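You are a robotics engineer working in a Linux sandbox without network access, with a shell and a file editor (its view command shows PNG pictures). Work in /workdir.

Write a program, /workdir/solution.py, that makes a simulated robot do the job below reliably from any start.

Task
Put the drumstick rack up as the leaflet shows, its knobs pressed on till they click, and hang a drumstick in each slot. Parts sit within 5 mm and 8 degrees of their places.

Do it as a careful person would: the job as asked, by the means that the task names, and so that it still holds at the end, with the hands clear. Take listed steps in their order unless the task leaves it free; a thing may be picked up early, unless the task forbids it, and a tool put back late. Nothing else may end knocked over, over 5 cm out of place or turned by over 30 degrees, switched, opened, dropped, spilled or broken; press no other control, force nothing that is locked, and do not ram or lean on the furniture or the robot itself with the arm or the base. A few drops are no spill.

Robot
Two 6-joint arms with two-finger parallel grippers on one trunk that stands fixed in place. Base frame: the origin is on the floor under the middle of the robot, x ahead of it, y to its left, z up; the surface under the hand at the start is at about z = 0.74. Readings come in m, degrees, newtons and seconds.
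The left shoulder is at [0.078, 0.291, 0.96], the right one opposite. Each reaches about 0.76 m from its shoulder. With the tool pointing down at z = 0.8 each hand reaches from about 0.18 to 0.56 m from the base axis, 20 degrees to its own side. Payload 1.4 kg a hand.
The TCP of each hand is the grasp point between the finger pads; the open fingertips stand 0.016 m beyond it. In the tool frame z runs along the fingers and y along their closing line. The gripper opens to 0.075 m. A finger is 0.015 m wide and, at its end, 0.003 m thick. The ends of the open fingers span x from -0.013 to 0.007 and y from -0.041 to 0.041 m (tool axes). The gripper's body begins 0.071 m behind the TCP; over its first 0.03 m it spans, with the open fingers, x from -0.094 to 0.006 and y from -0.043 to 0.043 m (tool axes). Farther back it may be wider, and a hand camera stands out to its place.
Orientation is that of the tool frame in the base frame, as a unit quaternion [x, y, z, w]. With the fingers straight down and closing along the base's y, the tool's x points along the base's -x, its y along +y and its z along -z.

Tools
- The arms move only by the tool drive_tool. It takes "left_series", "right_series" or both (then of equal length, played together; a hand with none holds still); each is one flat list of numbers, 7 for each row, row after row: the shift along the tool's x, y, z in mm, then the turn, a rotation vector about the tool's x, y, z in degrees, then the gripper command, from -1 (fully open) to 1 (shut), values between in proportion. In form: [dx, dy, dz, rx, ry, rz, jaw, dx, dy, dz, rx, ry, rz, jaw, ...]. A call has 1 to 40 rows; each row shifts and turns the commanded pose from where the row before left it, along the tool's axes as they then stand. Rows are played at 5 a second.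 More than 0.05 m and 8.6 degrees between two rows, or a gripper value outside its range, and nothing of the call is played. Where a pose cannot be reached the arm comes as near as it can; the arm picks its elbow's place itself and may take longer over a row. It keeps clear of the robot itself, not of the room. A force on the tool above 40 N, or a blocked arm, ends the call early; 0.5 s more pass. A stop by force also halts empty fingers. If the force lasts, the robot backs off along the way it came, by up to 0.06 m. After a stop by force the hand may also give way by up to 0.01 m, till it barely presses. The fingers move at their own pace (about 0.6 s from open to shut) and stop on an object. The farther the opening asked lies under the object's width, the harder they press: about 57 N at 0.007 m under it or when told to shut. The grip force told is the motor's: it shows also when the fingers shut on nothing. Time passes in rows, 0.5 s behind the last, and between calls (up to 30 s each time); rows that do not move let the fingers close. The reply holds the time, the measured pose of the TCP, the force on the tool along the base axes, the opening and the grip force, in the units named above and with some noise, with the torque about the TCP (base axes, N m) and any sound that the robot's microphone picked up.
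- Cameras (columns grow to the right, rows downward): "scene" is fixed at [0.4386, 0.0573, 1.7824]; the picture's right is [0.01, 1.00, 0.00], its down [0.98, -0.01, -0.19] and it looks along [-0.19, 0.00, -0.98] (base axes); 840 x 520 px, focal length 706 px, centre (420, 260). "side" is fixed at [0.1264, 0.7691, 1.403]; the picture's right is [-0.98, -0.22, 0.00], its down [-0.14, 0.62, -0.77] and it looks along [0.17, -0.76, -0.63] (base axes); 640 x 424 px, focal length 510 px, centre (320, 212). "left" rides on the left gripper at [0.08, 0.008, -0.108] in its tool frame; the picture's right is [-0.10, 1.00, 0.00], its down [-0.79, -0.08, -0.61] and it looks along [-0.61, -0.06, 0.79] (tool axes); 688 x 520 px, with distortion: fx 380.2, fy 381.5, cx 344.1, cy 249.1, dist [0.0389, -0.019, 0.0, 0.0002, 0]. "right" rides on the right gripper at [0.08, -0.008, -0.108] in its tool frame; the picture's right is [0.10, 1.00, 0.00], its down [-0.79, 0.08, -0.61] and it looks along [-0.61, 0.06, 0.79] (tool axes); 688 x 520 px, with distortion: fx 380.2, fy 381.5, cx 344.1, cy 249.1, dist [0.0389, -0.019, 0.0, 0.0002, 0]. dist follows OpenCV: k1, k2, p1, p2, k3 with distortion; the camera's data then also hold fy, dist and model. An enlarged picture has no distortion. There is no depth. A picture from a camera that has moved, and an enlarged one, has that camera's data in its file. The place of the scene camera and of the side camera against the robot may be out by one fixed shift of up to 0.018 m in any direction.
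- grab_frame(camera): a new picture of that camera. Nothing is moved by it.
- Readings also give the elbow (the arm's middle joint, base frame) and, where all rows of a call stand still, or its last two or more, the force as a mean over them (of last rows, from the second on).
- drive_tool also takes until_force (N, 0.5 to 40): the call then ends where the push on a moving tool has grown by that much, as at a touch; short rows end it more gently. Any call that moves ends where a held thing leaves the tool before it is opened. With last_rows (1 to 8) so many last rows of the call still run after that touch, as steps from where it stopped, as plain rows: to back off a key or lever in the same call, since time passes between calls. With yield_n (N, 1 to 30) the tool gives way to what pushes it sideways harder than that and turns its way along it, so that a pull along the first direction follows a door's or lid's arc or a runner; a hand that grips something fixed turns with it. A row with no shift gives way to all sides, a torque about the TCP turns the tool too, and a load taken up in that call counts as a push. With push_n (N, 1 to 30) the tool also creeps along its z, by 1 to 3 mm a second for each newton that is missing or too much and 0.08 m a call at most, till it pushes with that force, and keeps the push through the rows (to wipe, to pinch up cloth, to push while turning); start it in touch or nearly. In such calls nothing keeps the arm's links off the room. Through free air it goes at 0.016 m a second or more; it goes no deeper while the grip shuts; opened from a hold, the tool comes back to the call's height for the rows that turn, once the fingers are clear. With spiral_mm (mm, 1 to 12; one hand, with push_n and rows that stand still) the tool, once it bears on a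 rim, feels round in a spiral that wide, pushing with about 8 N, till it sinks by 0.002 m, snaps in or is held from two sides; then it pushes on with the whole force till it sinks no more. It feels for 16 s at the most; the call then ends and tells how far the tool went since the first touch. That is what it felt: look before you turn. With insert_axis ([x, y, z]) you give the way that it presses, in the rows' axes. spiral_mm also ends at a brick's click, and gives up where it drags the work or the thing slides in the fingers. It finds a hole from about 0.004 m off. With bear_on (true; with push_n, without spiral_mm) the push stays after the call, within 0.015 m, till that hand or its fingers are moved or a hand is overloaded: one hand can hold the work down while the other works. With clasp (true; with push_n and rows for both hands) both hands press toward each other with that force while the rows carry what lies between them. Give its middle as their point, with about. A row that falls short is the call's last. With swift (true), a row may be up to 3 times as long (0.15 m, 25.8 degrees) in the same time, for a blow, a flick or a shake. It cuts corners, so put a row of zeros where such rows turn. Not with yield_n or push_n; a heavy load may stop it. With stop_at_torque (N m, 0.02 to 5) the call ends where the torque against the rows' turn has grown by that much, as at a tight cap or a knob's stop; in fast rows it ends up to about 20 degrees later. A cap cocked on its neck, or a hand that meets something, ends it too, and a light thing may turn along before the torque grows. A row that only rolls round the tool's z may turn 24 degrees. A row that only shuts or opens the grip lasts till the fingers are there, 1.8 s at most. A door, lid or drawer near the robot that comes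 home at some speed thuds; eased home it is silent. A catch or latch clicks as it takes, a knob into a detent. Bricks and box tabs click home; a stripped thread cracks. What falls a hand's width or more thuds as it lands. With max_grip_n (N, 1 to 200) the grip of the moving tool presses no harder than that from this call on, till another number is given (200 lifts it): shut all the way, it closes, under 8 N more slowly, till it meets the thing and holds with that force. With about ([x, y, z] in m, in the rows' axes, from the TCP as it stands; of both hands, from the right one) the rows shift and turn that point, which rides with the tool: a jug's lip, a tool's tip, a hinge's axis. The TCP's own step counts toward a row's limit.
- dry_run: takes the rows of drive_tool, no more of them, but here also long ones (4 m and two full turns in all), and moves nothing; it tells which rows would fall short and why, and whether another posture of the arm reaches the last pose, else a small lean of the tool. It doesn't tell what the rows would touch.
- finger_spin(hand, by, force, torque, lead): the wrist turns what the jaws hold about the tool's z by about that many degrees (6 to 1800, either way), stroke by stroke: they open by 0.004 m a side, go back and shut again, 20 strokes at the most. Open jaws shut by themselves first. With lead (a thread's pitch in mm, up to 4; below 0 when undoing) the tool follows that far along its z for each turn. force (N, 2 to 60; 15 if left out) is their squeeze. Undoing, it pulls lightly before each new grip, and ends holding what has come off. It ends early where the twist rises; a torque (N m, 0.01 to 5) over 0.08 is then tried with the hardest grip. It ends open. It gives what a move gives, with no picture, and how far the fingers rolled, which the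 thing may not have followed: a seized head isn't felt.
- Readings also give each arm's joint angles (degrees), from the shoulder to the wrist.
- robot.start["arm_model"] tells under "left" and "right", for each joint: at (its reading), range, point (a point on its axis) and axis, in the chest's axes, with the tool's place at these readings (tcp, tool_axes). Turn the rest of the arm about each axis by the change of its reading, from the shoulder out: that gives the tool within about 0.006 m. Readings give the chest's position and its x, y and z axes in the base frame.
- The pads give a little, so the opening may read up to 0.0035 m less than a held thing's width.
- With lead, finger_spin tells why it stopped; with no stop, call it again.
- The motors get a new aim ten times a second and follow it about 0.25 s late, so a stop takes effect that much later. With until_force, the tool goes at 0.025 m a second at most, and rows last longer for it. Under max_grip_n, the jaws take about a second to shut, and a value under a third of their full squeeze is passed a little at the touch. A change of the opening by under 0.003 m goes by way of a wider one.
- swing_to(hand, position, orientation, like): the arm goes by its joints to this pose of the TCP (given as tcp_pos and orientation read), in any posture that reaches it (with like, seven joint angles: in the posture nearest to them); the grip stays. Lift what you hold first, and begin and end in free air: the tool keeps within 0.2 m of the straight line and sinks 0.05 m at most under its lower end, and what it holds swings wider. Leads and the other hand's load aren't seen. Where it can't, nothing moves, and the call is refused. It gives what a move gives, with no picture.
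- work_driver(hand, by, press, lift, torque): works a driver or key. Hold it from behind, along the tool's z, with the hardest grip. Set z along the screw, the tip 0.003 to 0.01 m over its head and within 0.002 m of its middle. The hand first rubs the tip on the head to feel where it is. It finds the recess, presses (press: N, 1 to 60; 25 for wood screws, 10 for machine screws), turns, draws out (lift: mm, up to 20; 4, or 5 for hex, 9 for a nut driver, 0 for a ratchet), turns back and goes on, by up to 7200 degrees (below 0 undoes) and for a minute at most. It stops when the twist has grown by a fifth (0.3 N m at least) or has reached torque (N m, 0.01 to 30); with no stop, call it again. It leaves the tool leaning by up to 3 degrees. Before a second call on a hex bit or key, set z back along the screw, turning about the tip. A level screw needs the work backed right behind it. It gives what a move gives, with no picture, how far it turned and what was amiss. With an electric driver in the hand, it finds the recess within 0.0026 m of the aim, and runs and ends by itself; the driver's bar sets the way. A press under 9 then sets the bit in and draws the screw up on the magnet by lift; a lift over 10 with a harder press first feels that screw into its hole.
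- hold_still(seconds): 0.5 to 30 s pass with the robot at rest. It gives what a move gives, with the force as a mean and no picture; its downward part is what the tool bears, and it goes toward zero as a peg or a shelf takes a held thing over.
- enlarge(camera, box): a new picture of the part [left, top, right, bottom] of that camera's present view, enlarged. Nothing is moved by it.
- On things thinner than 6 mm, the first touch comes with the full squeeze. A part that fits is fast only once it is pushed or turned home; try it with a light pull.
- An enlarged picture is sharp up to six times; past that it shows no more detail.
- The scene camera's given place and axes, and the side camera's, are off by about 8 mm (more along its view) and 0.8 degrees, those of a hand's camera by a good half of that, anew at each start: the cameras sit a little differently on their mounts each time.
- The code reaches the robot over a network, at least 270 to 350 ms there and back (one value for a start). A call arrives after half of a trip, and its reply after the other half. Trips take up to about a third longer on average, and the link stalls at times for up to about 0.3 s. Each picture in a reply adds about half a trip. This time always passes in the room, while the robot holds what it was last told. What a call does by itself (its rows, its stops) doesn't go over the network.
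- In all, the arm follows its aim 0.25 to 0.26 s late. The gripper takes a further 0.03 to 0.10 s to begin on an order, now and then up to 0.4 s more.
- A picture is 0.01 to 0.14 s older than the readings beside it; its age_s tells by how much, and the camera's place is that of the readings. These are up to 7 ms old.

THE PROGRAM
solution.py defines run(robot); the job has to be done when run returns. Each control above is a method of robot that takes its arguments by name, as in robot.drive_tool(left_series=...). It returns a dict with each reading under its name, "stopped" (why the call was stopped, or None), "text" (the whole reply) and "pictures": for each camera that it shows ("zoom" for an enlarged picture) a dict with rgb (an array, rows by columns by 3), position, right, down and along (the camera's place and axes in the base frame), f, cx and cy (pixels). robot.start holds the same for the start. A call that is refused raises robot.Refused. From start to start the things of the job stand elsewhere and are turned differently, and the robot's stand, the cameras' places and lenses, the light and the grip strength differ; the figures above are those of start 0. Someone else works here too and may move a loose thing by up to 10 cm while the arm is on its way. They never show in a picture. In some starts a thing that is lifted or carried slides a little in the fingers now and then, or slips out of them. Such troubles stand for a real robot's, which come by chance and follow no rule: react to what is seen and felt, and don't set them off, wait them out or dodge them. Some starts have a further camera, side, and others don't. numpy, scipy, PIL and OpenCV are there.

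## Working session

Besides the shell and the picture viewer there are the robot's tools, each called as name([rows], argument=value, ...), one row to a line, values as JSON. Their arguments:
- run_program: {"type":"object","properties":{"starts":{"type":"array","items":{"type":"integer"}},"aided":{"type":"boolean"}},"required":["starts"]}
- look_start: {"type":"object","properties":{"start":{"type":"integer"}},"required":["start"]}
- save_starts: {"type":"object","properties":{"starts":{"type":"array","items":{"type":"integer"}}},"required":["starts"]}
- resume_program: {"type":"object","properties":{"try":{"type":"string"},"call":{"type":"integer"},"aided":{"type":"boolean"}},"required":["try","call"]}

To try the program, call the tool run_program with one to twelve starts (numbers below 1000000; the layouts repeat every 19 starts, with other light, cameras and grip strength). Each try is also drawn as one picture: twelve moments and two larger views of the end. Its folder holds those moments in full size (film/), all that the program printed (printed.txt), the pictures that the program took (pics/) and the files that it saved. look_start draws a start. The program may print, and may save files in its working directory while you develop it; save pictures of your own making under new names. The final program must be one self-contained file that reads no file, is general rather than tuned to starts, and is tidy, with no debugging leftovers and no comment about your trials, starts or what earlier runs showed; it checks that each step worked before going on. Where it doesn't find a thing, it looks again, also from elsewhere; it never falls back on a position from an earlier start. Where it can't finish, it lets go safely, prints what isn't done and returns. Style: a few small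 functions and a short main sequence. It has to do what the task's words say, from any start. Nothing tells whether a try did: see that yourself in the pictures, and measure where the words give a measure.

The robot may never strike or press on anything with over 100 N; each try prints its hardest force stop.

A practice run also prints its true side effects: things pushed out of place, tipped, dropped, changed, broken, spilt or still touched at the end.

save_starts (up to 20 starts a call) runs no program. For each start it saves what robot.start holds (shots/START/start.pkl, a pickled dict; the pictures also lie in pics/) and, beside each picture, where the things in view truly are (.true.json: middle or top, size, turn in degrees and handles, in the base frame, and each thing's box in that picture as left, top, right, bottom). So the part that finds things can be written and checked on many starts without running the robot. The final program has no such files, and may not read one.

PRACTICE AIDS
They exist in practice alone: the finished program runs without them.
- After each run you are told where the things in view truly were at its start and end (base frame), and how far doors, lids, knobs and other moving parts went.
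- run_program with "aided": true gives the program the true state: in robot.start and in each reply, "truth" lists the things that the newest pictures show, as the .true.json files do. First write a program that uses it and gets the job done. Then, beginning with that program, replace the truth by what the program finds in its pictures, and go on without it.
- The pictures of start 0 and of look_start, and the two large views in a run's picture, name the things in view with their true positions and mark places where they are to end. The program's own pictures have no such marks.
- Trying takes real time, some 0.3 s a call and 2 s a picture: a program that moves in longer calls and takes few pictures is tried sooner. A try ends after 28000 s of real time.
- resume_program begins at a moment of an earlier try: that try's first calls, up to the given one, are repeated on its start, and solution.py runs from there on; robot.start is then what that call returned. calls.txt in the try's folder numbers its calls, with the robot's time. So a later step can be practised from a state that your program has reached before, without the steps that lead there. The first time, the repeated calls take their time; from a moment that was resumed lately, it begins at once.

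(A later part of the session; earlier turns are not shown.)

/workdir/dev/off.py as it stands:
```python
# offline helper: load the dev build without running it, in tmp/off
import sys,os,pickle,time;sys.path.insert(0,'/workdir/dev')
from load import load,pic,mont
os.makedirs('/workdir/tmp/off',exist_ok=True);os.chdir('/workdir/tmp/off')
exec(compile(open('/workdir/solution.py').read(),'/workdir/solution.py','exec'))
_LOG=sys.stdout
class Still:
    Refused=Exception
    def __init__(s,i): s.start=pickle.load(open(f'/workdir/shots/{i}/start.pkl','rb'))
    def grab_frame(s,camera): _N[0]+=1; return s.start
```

```bash
cd /workdir; cat src/50_cell.py src/60_find.py
```

```text
# ---------------------------------------------------------------- the robot and what it knows

SCENE_DOUBT = (9, 9, 15, 0.5, 0.5, 0.5)


class Cell:
    """The robot, with its estimate of its arms and of the things that it has found."""

    def __init__(self, robot):
        self.robot, self.belief, self.things, self.fixtures = robot, Belief(), [], []
        self.sounds, self.misses, self.fitted = [], collections.Counter(), set()
        self.left, self.right = self.arms = [Arm(hand, robot.start) for hand in SIDE]
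        self.scene = Body("scene", told_pose(robot.start["pictures"]["scene"]))
        self.wide = {camera: View(robot.start["pictures"][camera.kind], camera)
                     for camera in (self.scene, self.left.camera, self.right.camera)}
        self.level, self.pedestal = Body("level", shift(Z * BOARD_TOP)), Body("pedestal")
        self.belief.track(self.level, [0, 0, 8, 0, 0, 0])
        self.belief.track(self.scene, SCENE_DOUBT)
        for arm in self.arms:
            self.belief.track(arm, ARM_DOUBT, np.r_[np.zeros(24), BACKLASH] * 3)
            for scale in (1.5, 1):
                self.wide[arm.camera].shade([arm])
                align([self.wide[arm.camera]], [arm], scale * np.array([4, 4, 4, 0.2, 0.2, 0.2]), arm.camera)

    def all(self, kind):
        return [thing for thing in self.things if thing.kind == kind]

    def loose(self, kind):
        return [thing for thing in self.all(kind) if thing.parent is self.level]

    @property
    def board(self):
        return self.all("board")[0]

    @property
    def pan(self):
        return self.all("pan")[0]

    @property
    def rack(self):
        return [self.pan] + [thing for thing in self.things if thing.parent is self.pan]

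    @property
    def loads(self):
        return [arm.load for arm in self.arms if arm.load]

    def other(self, arm):
        return self.right if arm is self.left else self.left

    @property
    def limbs(self):
        return [self.pedestal, *self.arms, *self.left.links, *self.right.links]

    def put(self, thing, parent, doubt, play=0, pose=None):
        """Notes that a thing now goes with that parent."""
        pose = thing.pose if pose is None else pose
        thing.parent, thing.state = parent, inv(parent.pose) @ pose
        self.belief.track(thing, doubt, play)

    def lay(self, thing):
        """Notes that a thing lies loose, about where it is thought to be."""
        self.put(thing, self.level, LYING_DOUBT[thing.kind], LYING_PLAY if thing.kind != "board" else 0)

    def picture(self, camera, points=None):
        """A new view from a camera, enlarged about the points if they are given."""
        if points is None:
            picture = self.robot.grab_frame(camera=camera.kind)["pictures"][camera.kind]
        else:
            full, pixels = self.wide[camera].size, self.wide[camera].project(points)[0]
            size = full * np.clip(((np.ptp(pixels, axis=0) + 50) / full).max(), 0.2, 0.95)
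            corner = np.clip((pixels.min(0) + pixels.max(0) - size) / 2, 0, full - size)
            box = np.int32([*corner, *(corner + size)]).tolist()
            picture = self.robot.enlarge(camera=camera.kind, box=box)["pictures"]["zoom"]
        if camera.parent:
            camera.parent.stand(told_pose(picture) @ inv(camera.parent.told_mount))
        return View(picture, camera)

    def study(self, *views):
        """Refines the estimate of everything by these fresh views."""
        for view in views:
            view.shade(self.limbs + self.things)
            if view.camera.parent and self.belief.aim(view, [t for t in self.things if t.kind in LANDMARKS]):
                view.shade(self.limbs + self.things)
        self.belief.fit(views, self.things + [self.pedestal])

    def drive(self, arm, rows, **options):
        """Plays the rows; a stop that was not asked for, or the load's loss, is a setback."""
        before = arm.q
        for first in range(0, len(rows), 40):
            series = [round(float(v), 3) for row in rows[first:first + 40]
                      for v in (*row, 1 - 2 * arm.jaw / FULL_OPENING)]
            reply = self.robot.drive_tool(**{arm.hand + "_series": series}, **options)
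            self.sounds += [sound for sound in ("snap", "click") if sound in str(reply.get("heard"))]
            if reply["stopped"]:
                break
        for each in self.arms:
            each.read(reply)
        keep, end = np.exp(-norm(arm.q - before) / 40), self.belief.part[arm].stop
        self.belief.fade(slice(end - 6, end), keep, BACKLASH)
        arm.step(np.r_[arm.state[:24], keep * arm.state[24:]], 0)
        if arm.load and (arm.opening < 3 or "left the tool" in str(reply["stopped"])):
            arm.opening = 0
            raise Setback(f"the {arm.load.kind} slipped out of the fingers")
        if reply["stopped"] and not {"until_force", "push_n"} & set(options):
            raise Setback(reply["stopped"])
        return reply


# ---------------------------------------------------------------- moving

STILL = [np.zeros(6)]
LEVERS = np.array([8, 8, 7, 4.5, 4, 4])
SAFE_GAP = 15


def box_gap(points, low, high):
    beyond = np.maximum(low - points, points - high)
    return norm(np.maximum(beyond, 0), axis=1) + np.minimum(beyond.max(1), 0)


def segment_gap(points, start, end):
    share = np.clip((points - start) @ (end - start) / norm(end - start) ** 2, 0, 1)
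    return norm(points - start - share[:, None] * (end - start), axis=1)


def cloud_tree(bodies):
    return cKDTree(np.vstack([np.zeros(3)] + [body.cloud() for body in bodies]))


class Room:
    """Judges how clear an arm would be of the things, the leaflet, the table and the robot.

    With alone, the other arm is taken to be parked.
    """

    def __init__(self, cell, arm, ignore=(), alone=False):
        other = cell.other(arm)
        self.arm, self.to_board = arm, inv(cell.board.pose)
        self.things = cloud_tree(t for t in cell.things + cell.fixtures if t not in (cell.board, arm.load, *ignore))
        if alone:
            other = copy.copy(other)
            other.links = [Body(link.kind) for link in other.links]
            other.stand(parked(other))
        self.other = cloud_tree([other, *other.links])
        self.link_clouds = [Body(link.kind).cloud() for link in arm.links[1:]]
        self.carry(arm.opening, arm.load and apply(inv(arm.pose), arm.load.cloud()))

    def carry(self, opening, load=None):
        sight = np.outer(np.linspace(0.15, 1, 12), self.arm.told_mount[:3, 3])
        clouds = [solid.cloud for solid in gripper_solids(round(opening))] + [sight]
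        self.fine, self.palm = np.vstack(clouds[:2] + ([] if load is None else [load])), np.vstack(clouds[2:])
        return self

    def gap(self, q):
        if q is None:
            return -np.inf
        turret, _, forearm, wrist, _, _, tool = self.arm.true_links(q)
        hand = apply(tool, np.vstack([self.fine, self.palm]))
        points = np.vstack([hand, *map(apply, (forearm, wrist), self.link_clouds)])
        x, _, z = (local := apply(self.to_board, points)).T
        gaps = np.min([self.things.query(points, distance_upper_bound=40)[0],
                       box_gap(local, (-150, -440, -99), (150, 440, 0)), z + 14,
                       0.866 * (150 - x) + 0.5 * (z + 8), 300 - x, 670 - z, 740 - np.abs(points[:, 1]),
                       box_gap(points, (-80, -433, 0), (162, 433, 857))], axis=0)
        return min(gaps[:len(self.fine)].min(), gaps[len(self.fine):].min() - 4,
                   self.other.query(points[::2], distance_upper_bound=70)[0].min() - 25,
                   segment_gap(hand, turret[:3, 3], forearm[:3, 3]).min() - 60,
                   segment_gap(hand, turret[:3, 3], turret[:3, 3] - 130 * Z).min() - 65, hand[:, 0].min() - 40)

    def gap_at(self, tool):
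        return self.gap(self.arm.joints(tool))


def joint_steps(start, end, step):
    return np.linspace(start, end, int(norm((end - start) * LEVERS) / step) + 2)[1:]


def route(room, tool, attempts=600):
    """Joint postures that lead to a pose by clear ways, found by growing a tree from each end; or None."""
    start, goal = room.arm.q, room.arm.joints(tool)
    if goal is None:
        return None
    random, margin = np.random.default_rng(len(room.arm.trail)), min(SAFE_GAP, room.gap(start) - 2, room.gap(goal) - 2)

    def clear(a, b):
        return all(room.gap(q) > min(SAFE_GAP, margin + 0.1 * norm((q - [start, goal]) * LEVERS, axis=1).min() - 1)
                   for q in random.permutation(joint_steps(a, b, 14)))

    def shortened(path):
        onward = next(k for k in range(len(path) - 1, 0, -1) if k == 1 or clear(path[0], path[k]))
        return path[:1] + (shortened(path[onward:]) if onward < len(path) - 1 else path[-1:])

    trees, via, trail = ([[start]], [[goal]]), (start + goal) / 2, room.arm.trail[-30:]
    for attempt in range(attempts):
        if room.gap(via) > margin:
            paths = [min(tree, key=lambda path: norm((path[-1] - via) * LEVERS)) for tree in trees]
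            reached = [clear(path[-1], via) for path in paths]
            if all(reached):
                return shortened(paths[0] + [via] + paths[1][::-1])
            for tree, path in itertools.compress(zip(trees, paths), reached):
                tree.append(path + [via])
        via = start + random.random() * (goal - start) + random.normal([0, -12, -4, 0, 0, 0], min(5 + attempt / 4, 30))
        via = trail.pop() if trail and attempt > 40 else np.clip(via, JOINT_LOW + 3, JOINT_HIGH - 3)
    return None


def travel(cell, arm, tool):
    """Takes the tool to a pose on a way that is clear."""
    if not (path := route(Room(cell, arm), tool)):
        raise Setback("no clear way for the arm")
    arm.trail += path
    steps = [q for a, b in itertools.pairwise(path) for q in joint_steps(a, b, 22 if arm.load else 30)]
    cell.drive(arm, arm.rows([link_poses(arm.hand, q)[-1] for q in steps], 1) + STILL)


def approach(cell, arm, tools):
    """Travels to the first of some poses, after the other arm has made room for all of them."""
    room, alone, other = Room(cell, arm), Room(cell, arm, alone=True), cell.other(arm)
    if any(room.gap_at(t) < min(2 * SAFE_GAP, alone.gap_at(t) - 3) for t in tools) or not route(room, tools[0], 150):
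        travel(cell, other, parked(other))
    travel(cell, arm, tools[0])


def glide(cell, arm, tool, pace=0.3, wait=1, **options):
    """Moves the tool straight to a pose nearby."""
    q = arm.joints(tool)
    reading = arm.reading @ inv(arm.pose) @ tool if q is None else link_poses(arm.hand, q)[-1]
    return cell.drive(arm, arm.rows([reading], pace) + STILL * wait, **options)


def settle(cell, arm, tool, within, points=((0, 0, 0),)):
    """Feels its way to a pose till these points of the tool are where they should be."""
    for tries in range(7):
        miss = apply(arm.pose, points) - apply(tool, points)
        if norm(miss * (1, 1, 0.6), axis=1).max() < within:
            break
        if tries > 2 and norm(miss, axis=1).max() > 2 + within:
            raise Setback("something is in the hand's way")
        glide(cell, arm, tool, pace=0.1, wait=2, until_force=14)


def set_jaw(cell, arm, opening, **options):
    if opening != arm.jaw or options:
        arm.jaw = opening
        cell.drive(arm, STILL * 2, **options)


def parked(arm):
    """A pose aside, from which the hand's camera overlooks its end of the board."""
    return tool_pose([280, -430 * SIDE[arm.hand], 1030], 35 * SIDE[arm.hand], 18)


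# ---------------------------------------------------------------- the rack

# How a part goes on the rack: the part that bears it and the height of its seat over that part's
# underside; its way to the seat; the points where it enters and how well these must be known;
# how closely it sits once it is in, and how far it may stray.
Fitting = collections.namedtuple("Fitting", "base height way mouths tolerance doubt stray")
BAR_SEAT, PIN_LENGTH = SOCKET_FLOOR + POST_SHOULDER, POST_LENGTH - POST_SHOULDER
FITTINGS = {
    "post": Fitting("pan", SOCKET_FLOOR, np.outer((54, 39, 32.5, 24, 9), Z), [(0, 0, SOCKET_TOP - SOCKET_FLOOR)],
                    0.6, (0.4, 0.4, 0.3, 0.2, 0.2, 1), (0.5, 0.5, 0.5, 1, 1, 1)),
    "bar": Fitting("pan", BAR_SEAT, np.outer((50, 31, 23.5, 13, 1), Z), [(0, y, PIN_LENGTH) for y in POST_Y],
                   0.7, (1.2, 1.2, 0.4, 0.1, 0.5, 0.4), (2, 2, 1, 0.5, 1, 0.5)),
    "knob": Fitting("pan", BAR_SEAT + BAR_THICK, np.outer((36, 20, 13.5, 4), Z), [(0, 0, PIN_LENGTH - BAR_THICK)],
                    0.6, (0.8, 0.8, 1, 0.5, 0.5, 1), (1.5, 1.5, 4, 1, 1, 1)),
    "drumstick": Fitting("bar", BAR_THICK + 6, [(-64, 0, 12), (-44, 0, 7), (-32, 0, 7), (-12, 0, 7), (1, 0, 4)],
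                         [(-10, 0, 0)], 1.0, (2.5, 2, 1, 2, 2, 3), (9, 1.5, 1, 3, 6, 8)),
}
SPINS = {"post": range(0, 360, 5), "bar": [0], "knob": range(0, 360, 10), "drumstick": [0, 180]}


class Seat(collections.namedtuple("Seat", "kind y")):
    """A place on the rack for a thing of one kind, y along the rack from its middle."""

    def base(self, cell):
        return next(thing for thing in cell.rack if thing.kind == FITTINGS[self.kind].base)

    def ready(self, cell):
        return bool(cell.all("pan")) and FITTINGS[self.kind].base in [thing.kind for thing in cell.rack]

    def pose(self, cell):
        return self.base(cell).pose @ shift([0, self.y, FITTINGS[self.kind].height])

    def ways(self, cell):
        way = self.pose(cell) @ [shift(place) for place in FITTINGS[self.kind].way]
        return [way @ turn(Z * spin) for spin in SPINS[self.kind]]

    def misfit(self, cell, thing, offset=0):
        """How far a thing is from the seat, at the points where it enters."""
        points = np.array(FITTINGS[self.kind].mouths) * Y
        return norm(apply(inv(self.pose(cell)) @ thing.pose, points) - points - offset, axis=1).max()

    def occupant(self, cell):
        things = cell.rack if self.ready(cell) else []
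        return next((t for t in things if t.kind == self.kind and self.misfit(cell, t) < 26), None)

    def done(self, cell):
        thing = self.occupant(cell)
        return thing and self.misfit(cell, thing) < 4.5 and (thing in cell.fitted or self.kind != "knob")

    def hold(self, cell, thing, pose):
        cell.put(thing, cell.pan, FITTINGS[self.kind].doubt, (1, 1, 2, 2, 2, 2), pose)


SEATS = [Seat(kind, y) for kind, ys in (("post", POST_Y), ("bar", [0]), ("knob", POST_Y), ("drumstick", SLOT_Y))
         for y in ys]


# ---------------------------------------------------------------- finding things

COUNTS = {"board": 1, "pan": 1, "tray": 1, "bar": 1, "post": 2, "knob": 2, "drumstick": 5}
LANDMARKS = ("bar", "board", "pan", "tray")
# For each kind: the ways it can rest on the board, each with the headings to try.
RESTS = {
    "board": [(np.eye(4), range(-21, 22, 3))],
    "pan": [(np.eye(4), range(-40, 41, 4))],
    "tray": [(np.eye(4), range(-40, 41, 5))],
    "bar": [(shift(Z * 6), range(0, 360, 4))],
    "post": [(frame(Z * 12, X, Y) @ shift(-Z * 80), range(0, 360, 5))],
    "knob": [(np.eye(4), [0]), (frame(Z * 11, X, Y) @ shift(-Z * 10), range(0, 360, 20)),
             (frame(Z * KNOB_HEIGHT, -Z, Y), [0])],
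    "drumstick": [(frame(Z * 21, X - 0.07 * Z, Y) @ shift(Z * 54), range(0, 360, 8))],
}
LYING_DOUBT = {**dict.fromkeys(LANDMARKS, (8, 8, 0.2, 0.03, 0.03, 3)), "bar": (6, 6, 6, 2, 4, 3),
               "post": (6, 6, 7, 3, 3, 3), "knob": (5, 5, 1.5, 0.5, 0.5, 10), "drumstick": (6, 6, 4, 4, 4, 5)}
LYING_PLAY = (2.5, 2.5, 0, 0, 0, 1.5)
# Where a hand looks, to its side of the board's middle; from how far; its yaw, pitch and roll.
VIEWPOINTS = ((200, 430, 5, 12, 0), (60, 330, 45, 35, 10), (220, 300, -35, 3, 0), (100, 270, 10, 25, 45))


def align(views, bodies, doubt, mover=None, benefit=0):
    """Fits by moving only the mover, or else the first body; tells how well the bodies match."""
    belief = Belief()
    belief.track(mover or bodies[0], doubt)
    belief.fit(views, bodies)
    return belief.match(*bodies, benefit=benefit)


def align_thoroughly(views, bodies, doubt, mover):
    """Aligns from several beginnings and keeps the likeliest outcome."""
    start, outcomes = mover.state, []
    for twist in 0.8 * np.random.default_rng(0).normal(0, doubt, (12, 6)):
        mover.state = nudged(start, twist)
        match = [align(views, bodies, share * np.array(doubt), mover) for share in (0.6, 0.3)][-1]
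        outcomes.append((match - 0.005 * norm(twist_between(start, mover.state) / doubt) ** 2, mover.state))
    match, mover.state = max(outcomes, key=lambda outcome: outcome[0])
    return match


def has_strayed(cell, views, thing, mover, doubt):
    """Moves the mover, and says so, if the views show the thing clearly better some way off."""
    for view in views:
        view.shade(cell.limbs + [other for other in cell.things if other is not thing])
    before = mover.state
    near, far = align(views, [thing], np.array(doubt) / 5, mover), align_thoroughly(views, [thing], doubt, mover)
    log("strayed?", thing.kind, round(near, 2), round(far, 2), twist_between(before, mover.state), "YES" * bool(far > max(1.25 * near, 0.45)))
    if far <= max(1.25 * near, 0.45):
        mover.state = before
    return mover.state is not before


def confirm(cell, things, *views):
    """Studies the views; it is a setback if they show that the things are not where they were."""
    cell.study(*views)
    if cell.belief.match(*things, benefit=1) < 0.4:
        raise Setback(f"the {things[0].kind} is not where it should be")


def lookalikes(cell, kind):
    """The known edges, seen from above, that could be taken for a thing of this kind."""
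    return cKDTree(cloud_tree(cell.things * (kind == "post")).data[:, :2])


def candidates(cell, views, kind, margin):
    """Likely poses of a loose thing, up to margin beside the board, each with a handicap."""
    corners = np.array([(0, -800), (760, 800)]) if kind == "board" or not cell.all("board") else cell.board.cloud()[:, :2]
    area = corners.min(0) - margin, corners.max(0) + margin
    for rank, (rest, yaws) in enumerate(RESTS[kind]):
        for pose in spot(views, kind, cell.level.pose @ rest, yaws, area, lookalikes(cell, kind))[:COUNTS[kind] + 3]:
            yield pose, 0.15 * (rank > 0)
            if kind == "post":
                yield pose @ frame(Z * POST_LENGTH, -Z, -Y), 0


def sightings(cell, views, kind, margin):
    """Things of a kind that the views may show, loose or on the rack: their match, body and seat."""
    taken, fit = lookalikes(cell, kind), align_thoroughly if kind in ("pan", "tray") else align
    for pose, handicap in candidates(cell, views, kind, margin):
        thing = Body(kind, pose)
        match = fit(views, [thing], LYING_DOUBT[kind], thing)
        yield match - handicap - np.mean(taken.query(thing.cloud()[:, :2])[0] < 8) / 2, thing, None
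    for seat in SEATS:
        if seat.kind == kind and seat.ready(cell):
            thing = Body(kind, seat.pose(cell))
            yield align_thoroughly(views, [thing], FITTINGS[kind].stray, thing) - 0.05, thing, seat


def search(cell, views, kinds, margin=10):
    """Decides anew where the things of these kinds are, by what matches in all the views."""
    for view in views:
        view.shade(cell.things)
        align([view], [t for t in cell.things if t not in cell.loads], (4, 4, 4, 0.5, 0.5, 0.5), view.camera)
    for kind in kinds:
        known = [thing for thing in cell.all(kind) if thing not in cell.loads]
        for view in views:
            view.shade([thing for thing in cell.things if thing not in known])
        found = [(align(views, [thing], np.zeros(6), benefit=1) + 0.04, thing, None) for thing in known]
        cell.things = [thing for thing in cell.things if thing not in known]
        found += sightings(cell, views, kind, margin)
        log(kind, [(round(float(m), 2), *t.point().round().astype(int).tolist(), "K" * (t in known) + "S" * bool(s)) for m, t, s in sorted(found, key=lambda entry: -entry[0])][:2*COUNTS[kind]+3])
        for match, thing, seat in sorted(found, key=lambda entry: -entry[0]):
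            apart = all(norm(thing.middle() - other.middle()) > 18 for other in cell.all(kind))
            if match > (0.45 if thing in known else 0.55) and apart and len(cell.all(kind)) < COUNTS[kind]:
                cell.things.append(thing)
                if seat:
                    seat.hold(cell, thing, thing.pose)
                elif thing not in known:
                    cell.lay(thing)
        if kind in ("board", "pan") and not cell.all(kind):
            cell.things += known
        for thing in (thing for thing in cell.things if thing.parent in known):
            thing.parent = cell.pan


def overview(cell, number):
    """Frozen views of the board from one of the pairs of viewpoints, by the hands that are free."""
    aside, distance, yaw, pitch, roll = VIEWPOINTS[number]
    views = []
    for arm in (arm for arm in cell.arms if not arm.load):
        s = SIDE[arm.hand]
        tool = arm.looking(cell.board.point(20, -s * aside), distance, s * yaw, pitch, s * roll)
        if Room(cell, arm).carry(FULL_OPENING).gap_at(tool) > 2 * SAFE_GAP:
            arm.jaw = FULL_OPENING
            travel(cell, arm, tool)
            views.append(snapshot(cell, arm.camera))
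    return views


def snapshot(cell, camera, points=None):
    view = cell.picture(camera, points)
    cell.study(view)
    return view.frozen(cell.limbs)


def survey(cell):
    """Finds the things, and learns the arms' errors by looking at them in several postures."""
    for arm in cell.arms:
        glide(cell, arm, parked(arm), pace=0.7)
    views = [cell.picture(camera) for camera in cell.wide]
    views[0].shade(cell.limbs[1:])
    align_thoroughly(views[:1], [cell.pedestal], SCENE_DOUBT, cell.scene)
    for kind in ("bar", "pan"):
        for pose, _ in list(candidates(cell, [views[0].frozen(cell.limbs)], kind, 0))[:1]:
            cell.things.append(Body(kind, pose))
            cell.lay(cell.things[-1])
    cell.study(views[0])
    cell.study(*views)
    views = [view.frozen(cell.limbs) for view in views]
    search(cell, views, LANDMARKS)
    search(cell, views + overview(cell, 0), COUNTS)
    for number in range(1, len(VIEWPOINTS)):
        overview(cell, number)
    cell.fixtures = [Body(thing.kind + " holder", thing.pose) for thing in cell.all("post") + cell.all("bar")]


def look_again(cell):
    """Takes stock of all things, from more places and farther around while any is missing."""
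    for arm in sorted(cell.arms, key=lambda arm: bool(arm.load)):
        travel(cell, arm, parked(arm))
    views = [snapshot(cell, cell.scene)]
    for number in range(len(VIEWPOINTS)):
        views += overview(cell, number)
        search(cell, views, COUNTS, margin=10 + 70 * number)
        if len(cell.things) == sum(COUNTS.values()):
            break
```

```bash
cd /workdir; cat src/70_handle.py src/80_build.py
```

```text
# ---------------------------------------------------------------- picking up and putting down

# The place on the thing and its width there, how much wider the fingers open, the hand's turn
# relative to the thing as it lies, how far toward the fingertips the place lies, and, if the
# thing is to swing down in a light grip as it is lifted, the hand's pitch when it hangs.
Grasp = collections.namedtuple("Grasp", "place width spare yaw pitch depth hang", defaults=[0])
Choice = collections.namedtuple("Choice", "ease arm thing grasp", defaults=[0, None, None, None])

PITCHES = (-38, -30, -24, -20, -17, -14, -11, -8, -5, 0, 6, 12, 20, 28, 37, 46)
GRASP_RANGES = {
    "post": [(np.outer((80, 90, 70, 99, 60), Z), [12], [16], (0, 180), PITCHES, (8.5, 12.5))],
    "bar": [([(-11, 26.5, 4.5), (-11, -26.5, 4.5)], [35], [13], (0, 180), PITCHES, (8, 13.5)),
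            ([(0, 26.5, 4.5), (0, -26.5, 4.5)], [48], [13], (90, -90), PITCHES, (9, 13.5))],
    "knob": [([Z * 11], [22], [14], range(0, 360, 15), PITCHES, [9])],
    "drumstick": [([Z], [24], [9], (0, 180), PITCHES, [8], (15, 25, 35))],
}
LIFT, HOIST = shift(Z * 45), shift(Z * 145)
LIGHT_GRIP, FULL_GRIP = 4, 200
GRIP_DOUBT, GRIP_PLAY, GRIP_SLIDE = (2, 0.6, 2, 1.5, 5, 1.5), (2, 0.2, 2, 0.5, 4, 0.5), (6, 0.3, 6, 1, 10, 1)


def upright(thing):
    return abs(thing.axis[2]) > 0.7


def liking(grasp):
    return (1 - abs(grasp.pitch) / 200) * (1 - grasp.hang / 400) * 8 / grasp.depth


def grasps(thing):
    """The grasps that suit a thing as it lies, the best liked first."""
    options = [Grasp(*values) for ranges in GRASP_RANGES[thing.kind] for values in itertools.product(*ranges)]
    options = [g._replace(hang=0) for g in options] if upright(thing) else [g for g in options if g.yaw % 180 == 0]
    return sorted(options, key=liking, reverse=True)


def grasp_pose(thing, grasp):
    _, across, up = thing.pose[:3, :3].T
    if not upright(thing):
        across, up = np.cross(Z, up), Z - up[2] * up * (not grasp.hang)
    return (frame(thing.point(*grasp.place), up * np.sign(up[2]), across)
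            @ tool_pose(0, grasp.yaw, grasp.pitch) @ shift(-Z * grasp.depth))


def lifted(thing, grasp):
    """The tool's pose once the thing has been picked up, and that pose as seen from the thing."""
    if not grasp.hang:
        return LIFT @ grasp_pose(thing, grasp), inv(thing.pose) @ grasp_pose(thing, grasp)
    return (HOIST @ grasp_pose(thing, grasp._replace(pitch=grasp.hang)),
            tool_pose(grasp.place, 0, grasp.hang) @ shift(-Z * grasp.depth))


def ease(room, tools, least):
    """How comfortably the tool can take all these poses; zero if no more than the least asked."""
    postures, worst = [], 14
    for tool in tools:
        postures.append(room.arm.joints(tool))
        if postures[-1] is None or (worst := min(worst, joint_room(postures[-1]))) <= least:
            return 0
    for q in postures[::-1]:
        if (worst := min(worst, 3 * room.gap(q))) <= least:
            return 0
    return worst


def best_way(room, ways, hold, least=0):
    """The easiest of some ways of the held thing, with its ease; the hand leaves upward."""
    best = 0, None
    for way in ways:
        best = max(best, (ease(room, [*way, LIFT @ way[-1]] @ hold, max(best[0], least)), way), key=lambda e: e[0])
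    return best


def choose_grasp(cell, things, ways, least=1.5):
    """The easiest choice for picking one of the things up and taking it along one of the ways."""
    best = Choice()
    for thing, arm in itertools.product(things, cell.arms):
        room, luck = Room(cell, arm, [thing], alone=True), 0.7 ** cell.misses[thing]
        for grasp in grasps(thing):
            tool, (raised, hold) = grasp_pose(thing, grasp), lifted(thing, grasp)
            needed = max(best.ease / luck, least) / liking(grasp)
            room.carry(grasp.width + (-4 if grasp.hang else grasp.spare))
            if picking := ease(room, [raised, LIFT @ tool, tool], needed):
                if placing := best_way(room, ways, hold, needed)[0]:
                    best = Choice(min(picking, placing) * liking(grasp) * luck, arm, thing, grasp)
    log("grasp", best[0], best[1] and (best[1].hand, best[2].kind, best[2].point()), best[3] and tuple(best[3]))
    return best


def check_load(cell, arm, *cameras):
    """Looks at the held thing, which may have slid in the fingers."""
    views = [cell.picture(camera) for camera in (arm.camera, *cameras)]
    if has_strayed(cell, views[:1], arm.load, arm.grip, GRIP_SLIDE):
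        cell.put(arm.grip, arm, GRIP_DOUBT, GRIP_PLAY)
    confirm(cell, [arm.load], *views)


def take_hold(cell, arm, thing, grasp):
    """Grips a thing, looking at it on the way in."""
    cell.misses[thing] += 1
    arm.jaw, arm.grasp = grasp.width + grasp.spare, grasp
    approach(cell, arm, [LIFT @ grasp_pose(thing, grasp), grasp_pose(thing, grasp), lifted(thing, grasp)[0]])
    for height, within in ((27, 5), (0, 1)):
        view = cell.picture(arm.camera)
        if thing in cell.loose(thing.kind) and has_strayed(cell, [view], thing, thing, LYING_DOUBT[thing.kind]):
            cell.lay(thing)
        confirm(cell, [thing], view)
        settle(cell, arm, shift(Z * height) @ grasp_pose(thing, grasp), within)
    log("at grasp", twist_between(arm.pose, grasp_pose(thing, grasp)), arm.force)
    set_jaw(cell, arm, 0, max_grip_n=LIGHT_GRIP if grasp.hang else FULL_GRIP)
    log("opening", arm.opening, arm.force)
    if not -5 < arm.opening - grasp.width < 2.5:
        raise Setback(f"the fingers missed the {thing.kind}")
    arm.load, cell.misses[thing] = thing, 0
    cell.put(arm.grip, arm, GRIP_DOUBT, GRIP_PLAY, arm.pose @ shift(Z * grasp.depth))
    cell.put(thing, arm.grip, np.zeros(6), pose=arm.pose @ inv(lifted(thing, grasp)[1]))


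def pick(cell, arm, thing, grasp):
    rise = inv(grasp_pose(thing, grasp)) @ lifted(thing, grasp)[0]
    take_hold(cell, arm, thing, grasp)
    glide(cell, arm, arm.pose @ rise, pace=0.2, wait=3)
    if grasp.hang:
        set_jaw(cell, arm, 0, max_grip_n=FULL_GRIP)
    check_load(cell, arm)


def holding(arm, pose):
    """The tool's pose at which the held thing has this pose."""
    return pose @ inv(arm.load.pose) @ arm.pose


def carry_to(cell, arm, ways):
    """Brings the held thing to the beginning of the easiest of the ways, and returns that way."""
    room = Room(cell, arm, alone=True).carry(arm.grasp.width + arm.grasp.spare)
    _, way = best_way(room, ways, holding(arm, np.eye(4)))
    if way is None:
        raise Setback(f"the {arm.load.kind} cannot be brought to its place in this grip")
    approach(cell, arm, holding(arm, way))
    return way


def let_go(cell, arm):
    arm.load = None
    set_jaw(cell, arm, arm.grasp.width + arm.grasp.spare)
    glide(cell, arm, LIFT @ arm.pose, pace=0.2)


def free_places(cell, thing, near):
    """Poses in which a thing could rest clear of all else, those near a point first."""
    kind, places = thing.kind, []
    others = cKDTree(cloud_tree(t for t in [*cell.things, *cell.fixtures, cell.pedestal] if t is not thing).data[:, :2])
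    spots = apply(cell.board.pose, list(itertools.product(range(-105, 106, 30), range(-405, 406, 30), [0])))
    spots = spots[(np.abs(apply(inv(cell.pan.pose), spots)[:, :2]) > (60, 172)).any(1)]
    for (rest, yaws), point in itertools.product(RESTS[kind][:2], spots):
        for yaw in range(0, 360, 45) if len(yaws) > 1 else yaws:
            cloud = Body(kind, pose := shift(point) @ turn(Z * yaw) @ rest).cloud()
            if others.query(cloud[::7, :2], distance_upper_bound=25)[0].min() > 25:
                places.append(shift(Z * (point[2] - cloud[:, 2].min())) @ pose)
    jitter = np.random.default_rng(0)
    return sorted(places, key=lambda pose: norm(pose[:3, 3] - near) - 300 * pose[2, 2] + jitter.normal(0, 50))


def ways_down(kind, place):
    return [np.array([LIFT @ place, shift(Z * 3) @ place]) @ turn(Z * spin) for spin in SPINS[kind]]


def put_down(cell, arm, places):
    thing = arm.load
    way = carry_to(cell, arm, [way for place in places for way in ways_down(thing.kind, place)])
    cell.study(cell.picture(arm.camera))
    with contextlib.suppress(Setback):
        settle(cell, arm, holding(arm, way[-1]), 2)
    cell.lay(thing)
    let_go(cell, arm)


def relay(cell, thing, ways):
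    """Moves a thing to where it is easily picked up for these ways; tells whether that was possible."""
    cell.things.remove(thing)
    for place in free_places(cell, thing, ways[0][0][:3, 3] * (0.7, 0.3, 1))[:40]:
        choice = choose_grasp(cell, [thing], ways_down(thing.kind, place), 3)
        if choice.arm and choose_grasp(cell, [Body(thing.kind, place)], ways, 4).arm:
            cell.things.append(thing)
            pick(cell, *choice[1:])
            put_down(cell, choice.arm, [place])
            return True
    cell.things.append(thing)
    return False


def fetch(cell, kind, ways):
    """Picks up a loose thing of this kind, so that it can go along one of the ways; returns the arm."""
    if not cell.loose(kind):
        raise Setback(f"no loose {kind} is to be seen")
    choice = choose_grasp(cell, cell.loose(kind), ways)
    if choice.ease < 4 * 0.7 ** cell.misses[choice.thing] and relay(cell, choice.thing or cell.loose(kind)[0], ways):
        choice = choose_grasp(cell, cell.loose(kind), ways)
    if not choice.arm:
        raise Setback(f"no {kind} can be reached")
    pick(cell, *choice[1:])
    return choice.arm


# ---------------------------------------------------------------- watching a fit

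def watch(cell, arm, target, doubt, sweep):
    """Takes a hand's camera to where a look at the target will shrink this doubt the most.

    It keeps out of the way of the other arm, which is going to shift by the offsets in sweep.
    """
    room, other = Room(cell, arm).carry(FULL_OPENING), cell.other(arm)
    room.other = cKDTree(np.vstack([room.other.data + offset for offset in sweep]))
    screens = cloud_tree([other, *other.links, *(t for t in cell.things if t not in cell.rack)])
    options = []
    for view in itertools.product((200, 260, 340, 430), range(-135, 136, 15), range(5, 70, 15), [0], (-0.5, 0, 0.5)):
        tool = arm.looking(target, *view)
        if (q := arm.joints(tool)) is not None and joint_room(q) > 3:
            sight = apply(tool, arm.camera.state[:3, 3]) - target
            left = inv(inv(doubt) + (np.eye(3) - np.outer(unit(sight), unit(sight))) * (1000 / norm(sight)) ** 2)
            options.append((np.sqrt(np.diag(left) @ [1, 1, 0.5]) + norm((q - arm.q) * LEVERS) / 8000, q, tool, sight))
    usable = (tool for _, q, tool, sight in sorted(options, key=lambda option: option[0])
              if (screens.query(np.linspace(target, target + sight, 50))[0] > np.linspace(4, 25, 50)).all()
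              and room.gap(q) > 18)
    for tool in itertools.islice(usable, 0, 60, 3):
        if route(room, tool, 150):
            arm.jaw = FULL_OPENING
            log("watch", arm.hand, "from", apply(tool, arm.camera.state[:3, 3]) - target)
            return travel(cell, arm, tool)
    raise Setback("no place to look from")


def sight_in(cell, arm, base, targets, tolerance, sweep):
    """Looks with both hands till the held thing's place is well known at these points of the base."""
    helper = cell.other(arm)
    check_load(cell, arm)
    for looks in range(3):
        doubts = [(point, cell.belief.between(arm.load, base, point)[1][:3, :3]) for point in targets]
        point, doubt = max(doubts, key=lambda entry: np.trace(entry[1]))
        log("doubt", np.sqrt(np.diag(doubt)))
        if looks and np.trace(doubt[:2, :2]) < tolerance ** 2:
            break
        watch(cell, helper, point, doubt, sweep)
        confirm(cell, cell.rack, cell.picture(helper.camera))
        confirm(cell, [arm.load], cell.picture(helper.camera, point + 10 * Z + 40 * np.r_[np.eye(3), -np.eye(3)]))


# ---------------------------------------------------------------- putting the rack up

def line_up(cell, arm, seat):
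    """Carries the held thing to the mouth of its seat; returns the rest of its way, seen from there."""
    fitting, origin = FITTINGS[seat.kind], seat.pose(cell)
    way = inv(origin) @ carry_to(cell, arm, seat.ways(cell))
    sweep = apply(origin, way[:, :3, 3]) - apply(origin, way[0, :3, 3])
    sight_in(cell, arm, seat.base(cell), apply(origin, fitting.mouths), fitting.tolerance, sweep)
    guide(cell, arm, seat, way[1], 1.5)
    check_load(cell, arm, cell.other(arm).camera)
    guide(cell, arm, seat, way[2], 1.3 * fitting.tolerance)
    return way


def guide(cell, arm, seat, pose, within):
    """Feels the held thing's way to a pose as seen from its seat."""
    points = apply(inv(holding(arm, np.eye(4))), np.array(FITTINGS[seat.kind].mouths) * Y)
    try: #DEV
     settle(cell, arm, holding(arm, seat.pose(cell) @ pose), within, points)
    finally: log("guide", pose[:3, 3], twist_between(seat.pose(cell) @ pose, arm.load.pose), "F", arm.force) #DEV


def press_home(cell, arm):
    """Presses the held knob down till it clicks, or else as hard as is safe, and eases off again."""
    for _ in range(6):
        if cell.sounds or arm.force[2] > 25:
            break
        glide(cell, arm, shift(-Z * 3.5) @ arm.pose, pace=0.05, wait=2)
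        log("press", arm.force)
    if arm.force[2] > 8:
        glide(cell, arm, shift(Z * arm.force[2] / 4) @ arm.pose, pace=0.1)


def put_in(cell, arm, seat, way):
    """Moves the held thing into its seat; if it does not go in, it is drawn back."""
    cell.sounds.clear()
    try:
        for pose in way[3:]:
            guide(cell, arm, seat, pose, 2)
        if seat.kind == "knob":
            press_home(cell, arm)
        check_load(cell, arm, cell.other(arm).camera)
        log("misfit", seat.misfit(cell, arm.load, way[-1][:3, 3]), cell.belief.match(*cell.rack, benefit=1))
        if seat.misfit(cell, arm.load, way[-1][:3, 3]) > 8 or cell.belief.match(*cell.rack, benefit=1) < 0.4:
            raise Setback(f"the {seat.kind} did not go into its place")
    except Setback:
        for pose in way[2::-1] if arm.opening > 3 else []:
            guide(cell, arm, seat, pose, 4)
        raise


def check_seated(cell, seat, thing):
    views = [cell.picture(arm.camera) for arm in cell.arms]
    if has_strayed(cell, views, thing, thing, FITTINGS[seat.kind].stray):
        seat.hold(cell, thing, thing.pose)
    confirm(cell, [thing], *views)
    log("INSTALLED", seat, seat.misfit(cell, thing), twist_between(seat.pose(cell), thing.pose))


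def install(cell, seat):
    """Brings a thing to its seat, or sets one right that is nearly there."""
    arm = next((arm for arm in cell.arms if arm.load), None)
    if not arm and seat.occupant(cell):
        choice = choose_grasp(cell, [seat.occupant(cell)], [way[-1:] for way in seat.ways(cell)], 0)
        if not (arm := choice.arm):
            raise Setback(f"the {seat.kind} cannot be set right")
        take_hold(cell, *choice[1:])
        way = inv(seat.pose(cell)) @ min(seat.ways(cell), key=lambda way: norm(way[-1] - arm.load.pose))
        way[3:] = way[-1]
    else:
        arm = arm or fetch(cell, seat.kind, seat.ways(cell))
        way = line_up(cell, arm, seat)
    put_in(cell, arm, seat, way)
    thing = arm.load
    seat.hold(cell, thing, seat.pose(cell) @ shift(-way[-1][:3, 3]) @ way[-1])
    cell.fitted.add(thing)
    let_go(cell, arm)
    check_seated(cell, seat, thing)


def back_off(cell):
    """Notes what has slipped away, opens fingers that hold nothing, and lifts the hands clear."""
    for arm in cell.arms:
        if arm.load and arm.opening < 3:
            cell.things.remove(arm.load)
            arm.load = None
        if not arm.load and not arm.jaw:
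            set_jaw(cell, arm, min(arm.opening + arm.grasp.spare, FULL_OPENING))
        if Room(cell, arm).gap(arm.q) < SAFE_GAP:
            glide(cell, arm, LIFT @ arm.pose, pace=0.2, until_force=15)


def empty_hands(cell):
    for arm in (arm for arm in cell.arms if arm.load):
        put_down(cell, arm, free_places(cell, arm.load, arm.point())[:150])


def open_seats(cell):
    return [seat for seat in SEATS if not seat.done(cell)]


def assemble(cell):
    """Works through the seats in the leaflet's order, looking anew after each setback and at the end."""
    setbacks, unsure = collections.Counter(), False
    while unsure or open_seats(cell):
        seat = next(iter(open_seats(cell)), None)
        try:
            if unsure:
                back_off(cell)
                look_again(cell)
                held = [load.kind for load in cell.loads]
                if setbacks[seat] % 3 == 0 or held != [first.kind for first in open_seats(cell)[:1]]:
                    empty_hands(cell)
            else:
                save(cell) #DEV
                install(cell, seat)
            unsure = not unsure and not open_seats(cell)
        except (Setback, cell.robot.Refused) as setback:
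            print("Setback:", setback)
            log("SETBACK", setback)
            setbacks[seat], unsure = setbacks[seat] + 1, True
            if setbacks[seat] > 3:
                return


def withdraw(cell):
    """Leaves the hands empty and clear."""
    for step in (back_off, empty_hands):
        with contextlib.suppress(Setback):
            step(cell)
    for arm in cell.arms:
        with contextlib.suppress(Setback):
            if arm.load:
                drop = arm.load.cloud()[:, 2].min() - cell.level.point()[2]
                glide(cell, arm, shift(-Z * drop) @ arm.pose, until_force=8)
                cell.lay(arm.load)
                let_go(cell, arm)
            travel(cell, arm, parked(arm))


def run(robot):
    cell = restore(robot) #DEV
    if not cell: #DEV
     cell = Cell(robot)
     survey(cell)
    assemble(cell)
    withdraw(cell)
    for seat in open_seats(cell):
        print(f"Not done: the {seat.kind} {seat.y:+d} mm along the rack")
```

```bash
cd /workdir; cat dev/rec.py dev/replay.py dev/sub.py dev/why.py build.sh
```

```text
import pickle as _pickle, time as _time, traceback as _tb, cv2 as _cv2
_LOG=open('log.txt','w',buffering=1); _REC=open('rec.pkl','wb'); _N=[0,0.0]
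np.set_printoptions(precision=2,suppress=True,linewidth=170)
_TRUTH={}
_MID={'post':(80,'rack post'),'bar':(4.5,'slotted bar'),'knob':(10,'post knob'),'drumstick':(-53.6,'chicken drumstick'),'pan':(17,'drip pan')}
def log(*a): print('[%d %.0fs]'%tuple(_N),*a,file=_LOG)
def note(kind,**k): _pickle.dump((kind,_N[0],k,None),_REC); _REC.flush()
def _pack(r):
    r=dict(r); r['pictures']={c:{**p,'rgb':_cv2.imencode('.jpg',p['rgb'][...,::-1],[_cv2.IMWRITE_JPEG_QUALITY,98,_cv2.IMWRITE_JPEG_SAMPLING_FACTOR,_cv2.IMWRITE_JPEG_SAMPLING_FACTOR_444])[1]} for c,p in r.get('pictures',{}).items()}
    return r
class _Rec:
    def __init__(s,robot):
        s._r=robot; s.start=robot.start; s.Refused=robot.Refused; s.spent={}
        _pickle.dump(('start',0,{},_pack(robot.start)),_REC)
    def __getattr__(s,name):
        def call(**k):
            t=_time.time(); _N[0]+=1
            r=getattr(s._r,name)(**k)
            a=s.spent.setdefault(name,[0,0]); a[0]+=1; a[1]=round(a[1]+_time.time()-t,1)
            _N[1]=r.get('time_s',_N[1])
            _pickle.dump((name,_N[0],k,_pack(r)),_REC); _REC.flush()
            extra={a:b for a,b in r.items() if not a.startswith(('left_','right_','chest','left joints','right joints')) and a not in('text','time_s','pictures','truth') and b}
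            if r.get('truth'): _TRUTH[_N[0]]=r['truth']
            if extra: log('   reply',name,extra)
            return r
        return call
def _overlay(view,bodies):
    im=np.clip(view.rgb,0,255).astype('u1')
    for b in bodies:
        for s in b.solids:
            if not s.colour: continue
            P,px,n,d=view.contour(b,s)
            if not len(P): continue
            off,cl=view.nearest_edges(px,n,s.colour,1.5)
            hit=(cl>.08)&(abs(off)<.6+1.5*np.hypot(.5,s.slack*view.f/d))
            for p,h in zip(px,hit): _cv2.circle(im,tuple(np.int32(p*16)),14,(0,255,0) if h else (0,0,255),-1,_cv2.LINE_AA,4)
    return im
_study=Cell.study; _picture=Cell.picture
def _pic(c,*a,**k):
    v=_picture(c,*a,**k); v.n=_N[0]; return v
def _st(c,*views,**k):
    before={b:b.pose for b in c.arms+c.things}; t=_time.time()
    r=_study(c,*views,**k)
    for v in views:
        im=_overlay(v,c.things+[c.pedestal]); _cv2.putText(im,str(getattr(v,'n',0)),(4,22),0,.8,(255,0,255),2)
        _cv2.imwrite('v%03d.jpg'%getattr(v,'n',0),im[...,::-1])
    log('  study',[v.camera.kind for v in views],' '.join('%s:%.2f'%(b.kind[:4],c.belief.match(b)) for b in c.things if c.belief.match(b)>0),
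        ' '.join('%s%s'%(a.hand[0].upper(),(a.point()-before[a][:3,3]).round(1).tolist()) for a in c.arms),'%.1fs'%(_time.time()-t))
    T=[t for v in views for t in _TRUTH.get(getattr(v,'n',0),[])];o=[]
    for b in c.things:
        if b.kind in _MID and c.belief.match(b)>0:
            E=[(b.point(0,0,_MID[b.kind][0])-np.array(t['centre'])*1000,t) for t in T if t['name']==_MID[b.kind][1]]
            if E:
                e,t=min(E,key=lambda e:norm(e[0]))
                if 2.5<norm(e)<30 or b.parent.kind=='grip': o.append('%s%s'%(b.kind[:4],e.round(1).tolist())+(' yaw %s tilt %s (est %.0f)'%(t['yaw'],t.get('tilt'),angle(b.axis,Z)) if b.parent is not c.level else ''))
    for a in c.arms:
        if a.load: o.append('GRIP %s'%twist_between(shift(Z*a.grasp.depth),a.grip.state).round(1).tolist())
    if o: log('     err',*o)
    return r
Cell.study=_st; Cell.picture=_pic
_run=run
def run(robot):
    r=_Rec(robot); t=_time.time()
    try: _run(r)
    except Exception: log(_tb.format_exc()); print("EXC",_tb.format_exc().splitlines()[-1])
    finally: log('real %.0f s'%(_time.time()-t),r.spent,'cpu %.0f'%_time.process_time())
def save(cell):
    """dev: store the cell so that resume_program can go on from this call"""
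    cell.drive(cell.left,STILL)
    bodies=[];ids={}
    def enc(v):
        if isinstance(v,(Body,Belief,View)):
            if id(v) not in ids:
                ids[id(v)]=len(bodies);bodies.append(None);i=ids[id(v)]
                bodies[i]=(type(v).__name__,{k:enc(x) for k,x in v.__dict__.items() if k not in('solids','hits','rgb','depths','backdrop')})
            return ('@',ids[id(v)])
        if isinstance(v,set): return ('S',[enc(x) for x in v])
        if isinstance(v,collections.Counter): return ('V',collections.Counter())
        if isinstance(v,list): return ('L',[enc(x) for x in v])
        if isinstance(v,dict): return ('D',[(enc(k),enc(x)) for k,x in v.items()])
        if isinstance(v,Grasp): return ('G',tuple(v))
        return ('V',v)
    top={k:enc(v) for k,v in cell.__dict__.items() if k!='robot'}
    _pickle.dump((top,bodies),open('cell_%d.pkl'%round(_N[1]*10),'wb'));log('SAVED call',_N[0])
def restore(robot):
    import glob
    f=sorted(glob.glob('/workdir/runs/*/cell_%d.pkl'%round(robot.start['time_s']*10)))
    if not f: return None
    top,bodies=_pickle.load(open(f[-1],'rb'));objs=[object.__new__(globals()[n]) for n,_ in bodies]
    def dec(e):
        t,v=e
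        return objs[v] if t=='@' else {dec(x) for x in v} if t=='S' else Grasp(*v) if t=='G' else [dec(x) for x in v] if t=='L' else {dec(k):dec(x) for k,x in v} if t=='D' else v
    for o,(n,d) in zip(objs,bodies):
        o.__dict__.update({k:dec(v) for k,v in d.items()})
        if isinstance(o,Body): o.solids=SHAPES.get(o.kind,[])
    cell=object.__new__(Cell);cell.__dict__.update({k:dec(v) for k,v in top.items()});cell.robot=robot
    for a in cell.arms: a.read(robot.start)
    log('restored',f[-1]);return cell
# replays a recorded try through the present build, whatever the arguments: python dev/replay.py RUN [last call]
exec(open('/workdir/dev/off.py').read())
class Done(BaseException): pass
class Replay:
    class Refused(Exception): pass
    def __init__(s,d,last=10**9):
        s.R=[r for r in load(d) if r[3] is not None];s.k=1;s.last=last;s.start=s.un(s.R[0][3]);s.prev=s.start
    def un(s,r): return {**r,'pictures':{c:pic(r,c) for c in r['pictures']}}
    def drive_tool(s,**k):
        if s.k>=len(s.R) or s.k>s.last: raise Done
        if s.R[s.k][0]=='drive_tool': s.prev=s.un(s.R[s.k][3]);s.k+=1
        _N[0]=s.k-1;return s.prev
    def grab_frame(s,camera,box=None):
        while s.k<len(s.R) and not(s.R[s.k][2].get('camera')==camera and ('box' in s.R[s.k][2])==(box is not None)):
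            if s.R[s.k][0]=='drive_tool':
                s.prev=s.un(s.R[s.k][3])
                for a in CELL[0].arms: a.read(s.prev)
            s.k+=1
        if s.k>=len(s.R) or s.k>s.last: raise Done
        s.k+=1;_N[0]=s.k-1;return s.un(s.R[s.k-1][3])
    enlarge=grab_frame
CELL=[None];_ci=Cell.__init__
def _init(c,r): CELL[0]=c;_ci(c,r)
Cell.__init__=_init
def replay(d,last=10**9):
    os.system('rm -f v*.jpg')
    try: run(Replay(d,last))
    except Done: pass
    return CELL[0]
if __name__=='__main__':
    c=replay(sys.argv[1],*map(int,sys.argv[2:]))
    print([(t.kind[:4],*t.point().round(1).tolist()) for t in c.things])
def resume(d,call,last=10**9):
    """offline: restore the cell saved at that call, and replay the recorded replies from there"""
    r=Replay(d,last);r.start=r.prev=r.un(r.R[call][3]);r.k=call+1;_N[0]=call
    c=CELL[0]=restore(r);c.robot=_Rec(r);return c
def sub(p,*pairs):
    import glob
    p=glob.glob('/workdir/src/'+p+'*')[0] if p[0].isdigit() else '/workdir/'+p;s=open(p).read()
    for a,b in zip(pairs[::2],pairs[1::2]):
        if isinstance(a,tuple):
            i=s.index(a[0]);j=s.index(a[1],i+1) if a[1] else len(s);s=s[:i]+b+s[j:]
        else:
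            assert s.count(a)==1,(p,s.count(a),a);s=s.replace(a,b)
    open(p,'w').write(s)
exec(open('/workdir/dev/ideal.py').read())
_LOG=open('/dev/null','w')
def gaps(room,q):
    s=room;turret,_,forearm,wrist,_,_,tool=s.arm.true_links(q);hand=apply(tool,np.vstack([s.fine,s.palm]))
    P=np.vstack([hand,*map(apply,(forearm,wrist),s.link_clouds)]);part=np.repeat(list('fpaw'),[len(s.fine),len(s.palm),*map(len,s.link_clouds)])
    x,_,z=(L:=apply(s.to_board,P)).T;o={}
    for n,g in dict(thing=s.things.query(P,distance_upper_bound=40)[0],board=box_gap(L,(-150,-440,-99),(150,440,0)),leaf=.866*(150-x)+.5*(z+8),ped=box_gap(P,(-80,-433,0),(162,433,857))).items():
        g=g-4*(part!='f');o[n+'-'+part[g.argmin()]]=g.min()
    o['self']=min(segment_gap(hand,turret[:3,3],forearm[:3,3]).min()-60,segment_gap(hand,turret[:3,3],turret[:3,3]-130*Z).min()-65)
    k=min(o,key=o.get);return o[k],k
def why(room,tools):
    a=room.arm;J=[];G=[]
    for t in tools:
        true=joints_for(a.hand,inv(a.base)@t@inv(a.tip));q=true-a.joint_errors(true-a.state[:6]);r=np.minimum(q-JOINT_LOW,JOINT_HIGH-q)
        J.append((r.min(),'j%d=%.0f'%(r.argmin()+1,q[r.argmin()])));G.append(gaps(room,q))
    return '%4.0f %-8s %4.0f %-8s'%(*min(J),*min(G))
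def staged(i,n):
    m,c=ideal(i)
    for a in c.arms: a.step(ARM_USUAL,0)
    for kind,y in SEATS[:n]: c.put(c.loose(kind)[0],c.pan,np.zeros(6),0,c.pan.pose@shift([0,y,FITTINGS[kind].height]))
    return c
def reload(run,call):
    R=[r for r in load(run) if r[3] is not None];r=[x for x in R if x[1]==call][0][3]
    class S: start=r
    return restore(S)
#!/bin/bash
# usage: build.sh [extra files]  (dev build with recorder)
cd /workdir; cat src/*.py "$@" dev/rec.py > solution.py; python -m py_compile solution.py && wc -l solution.py
```

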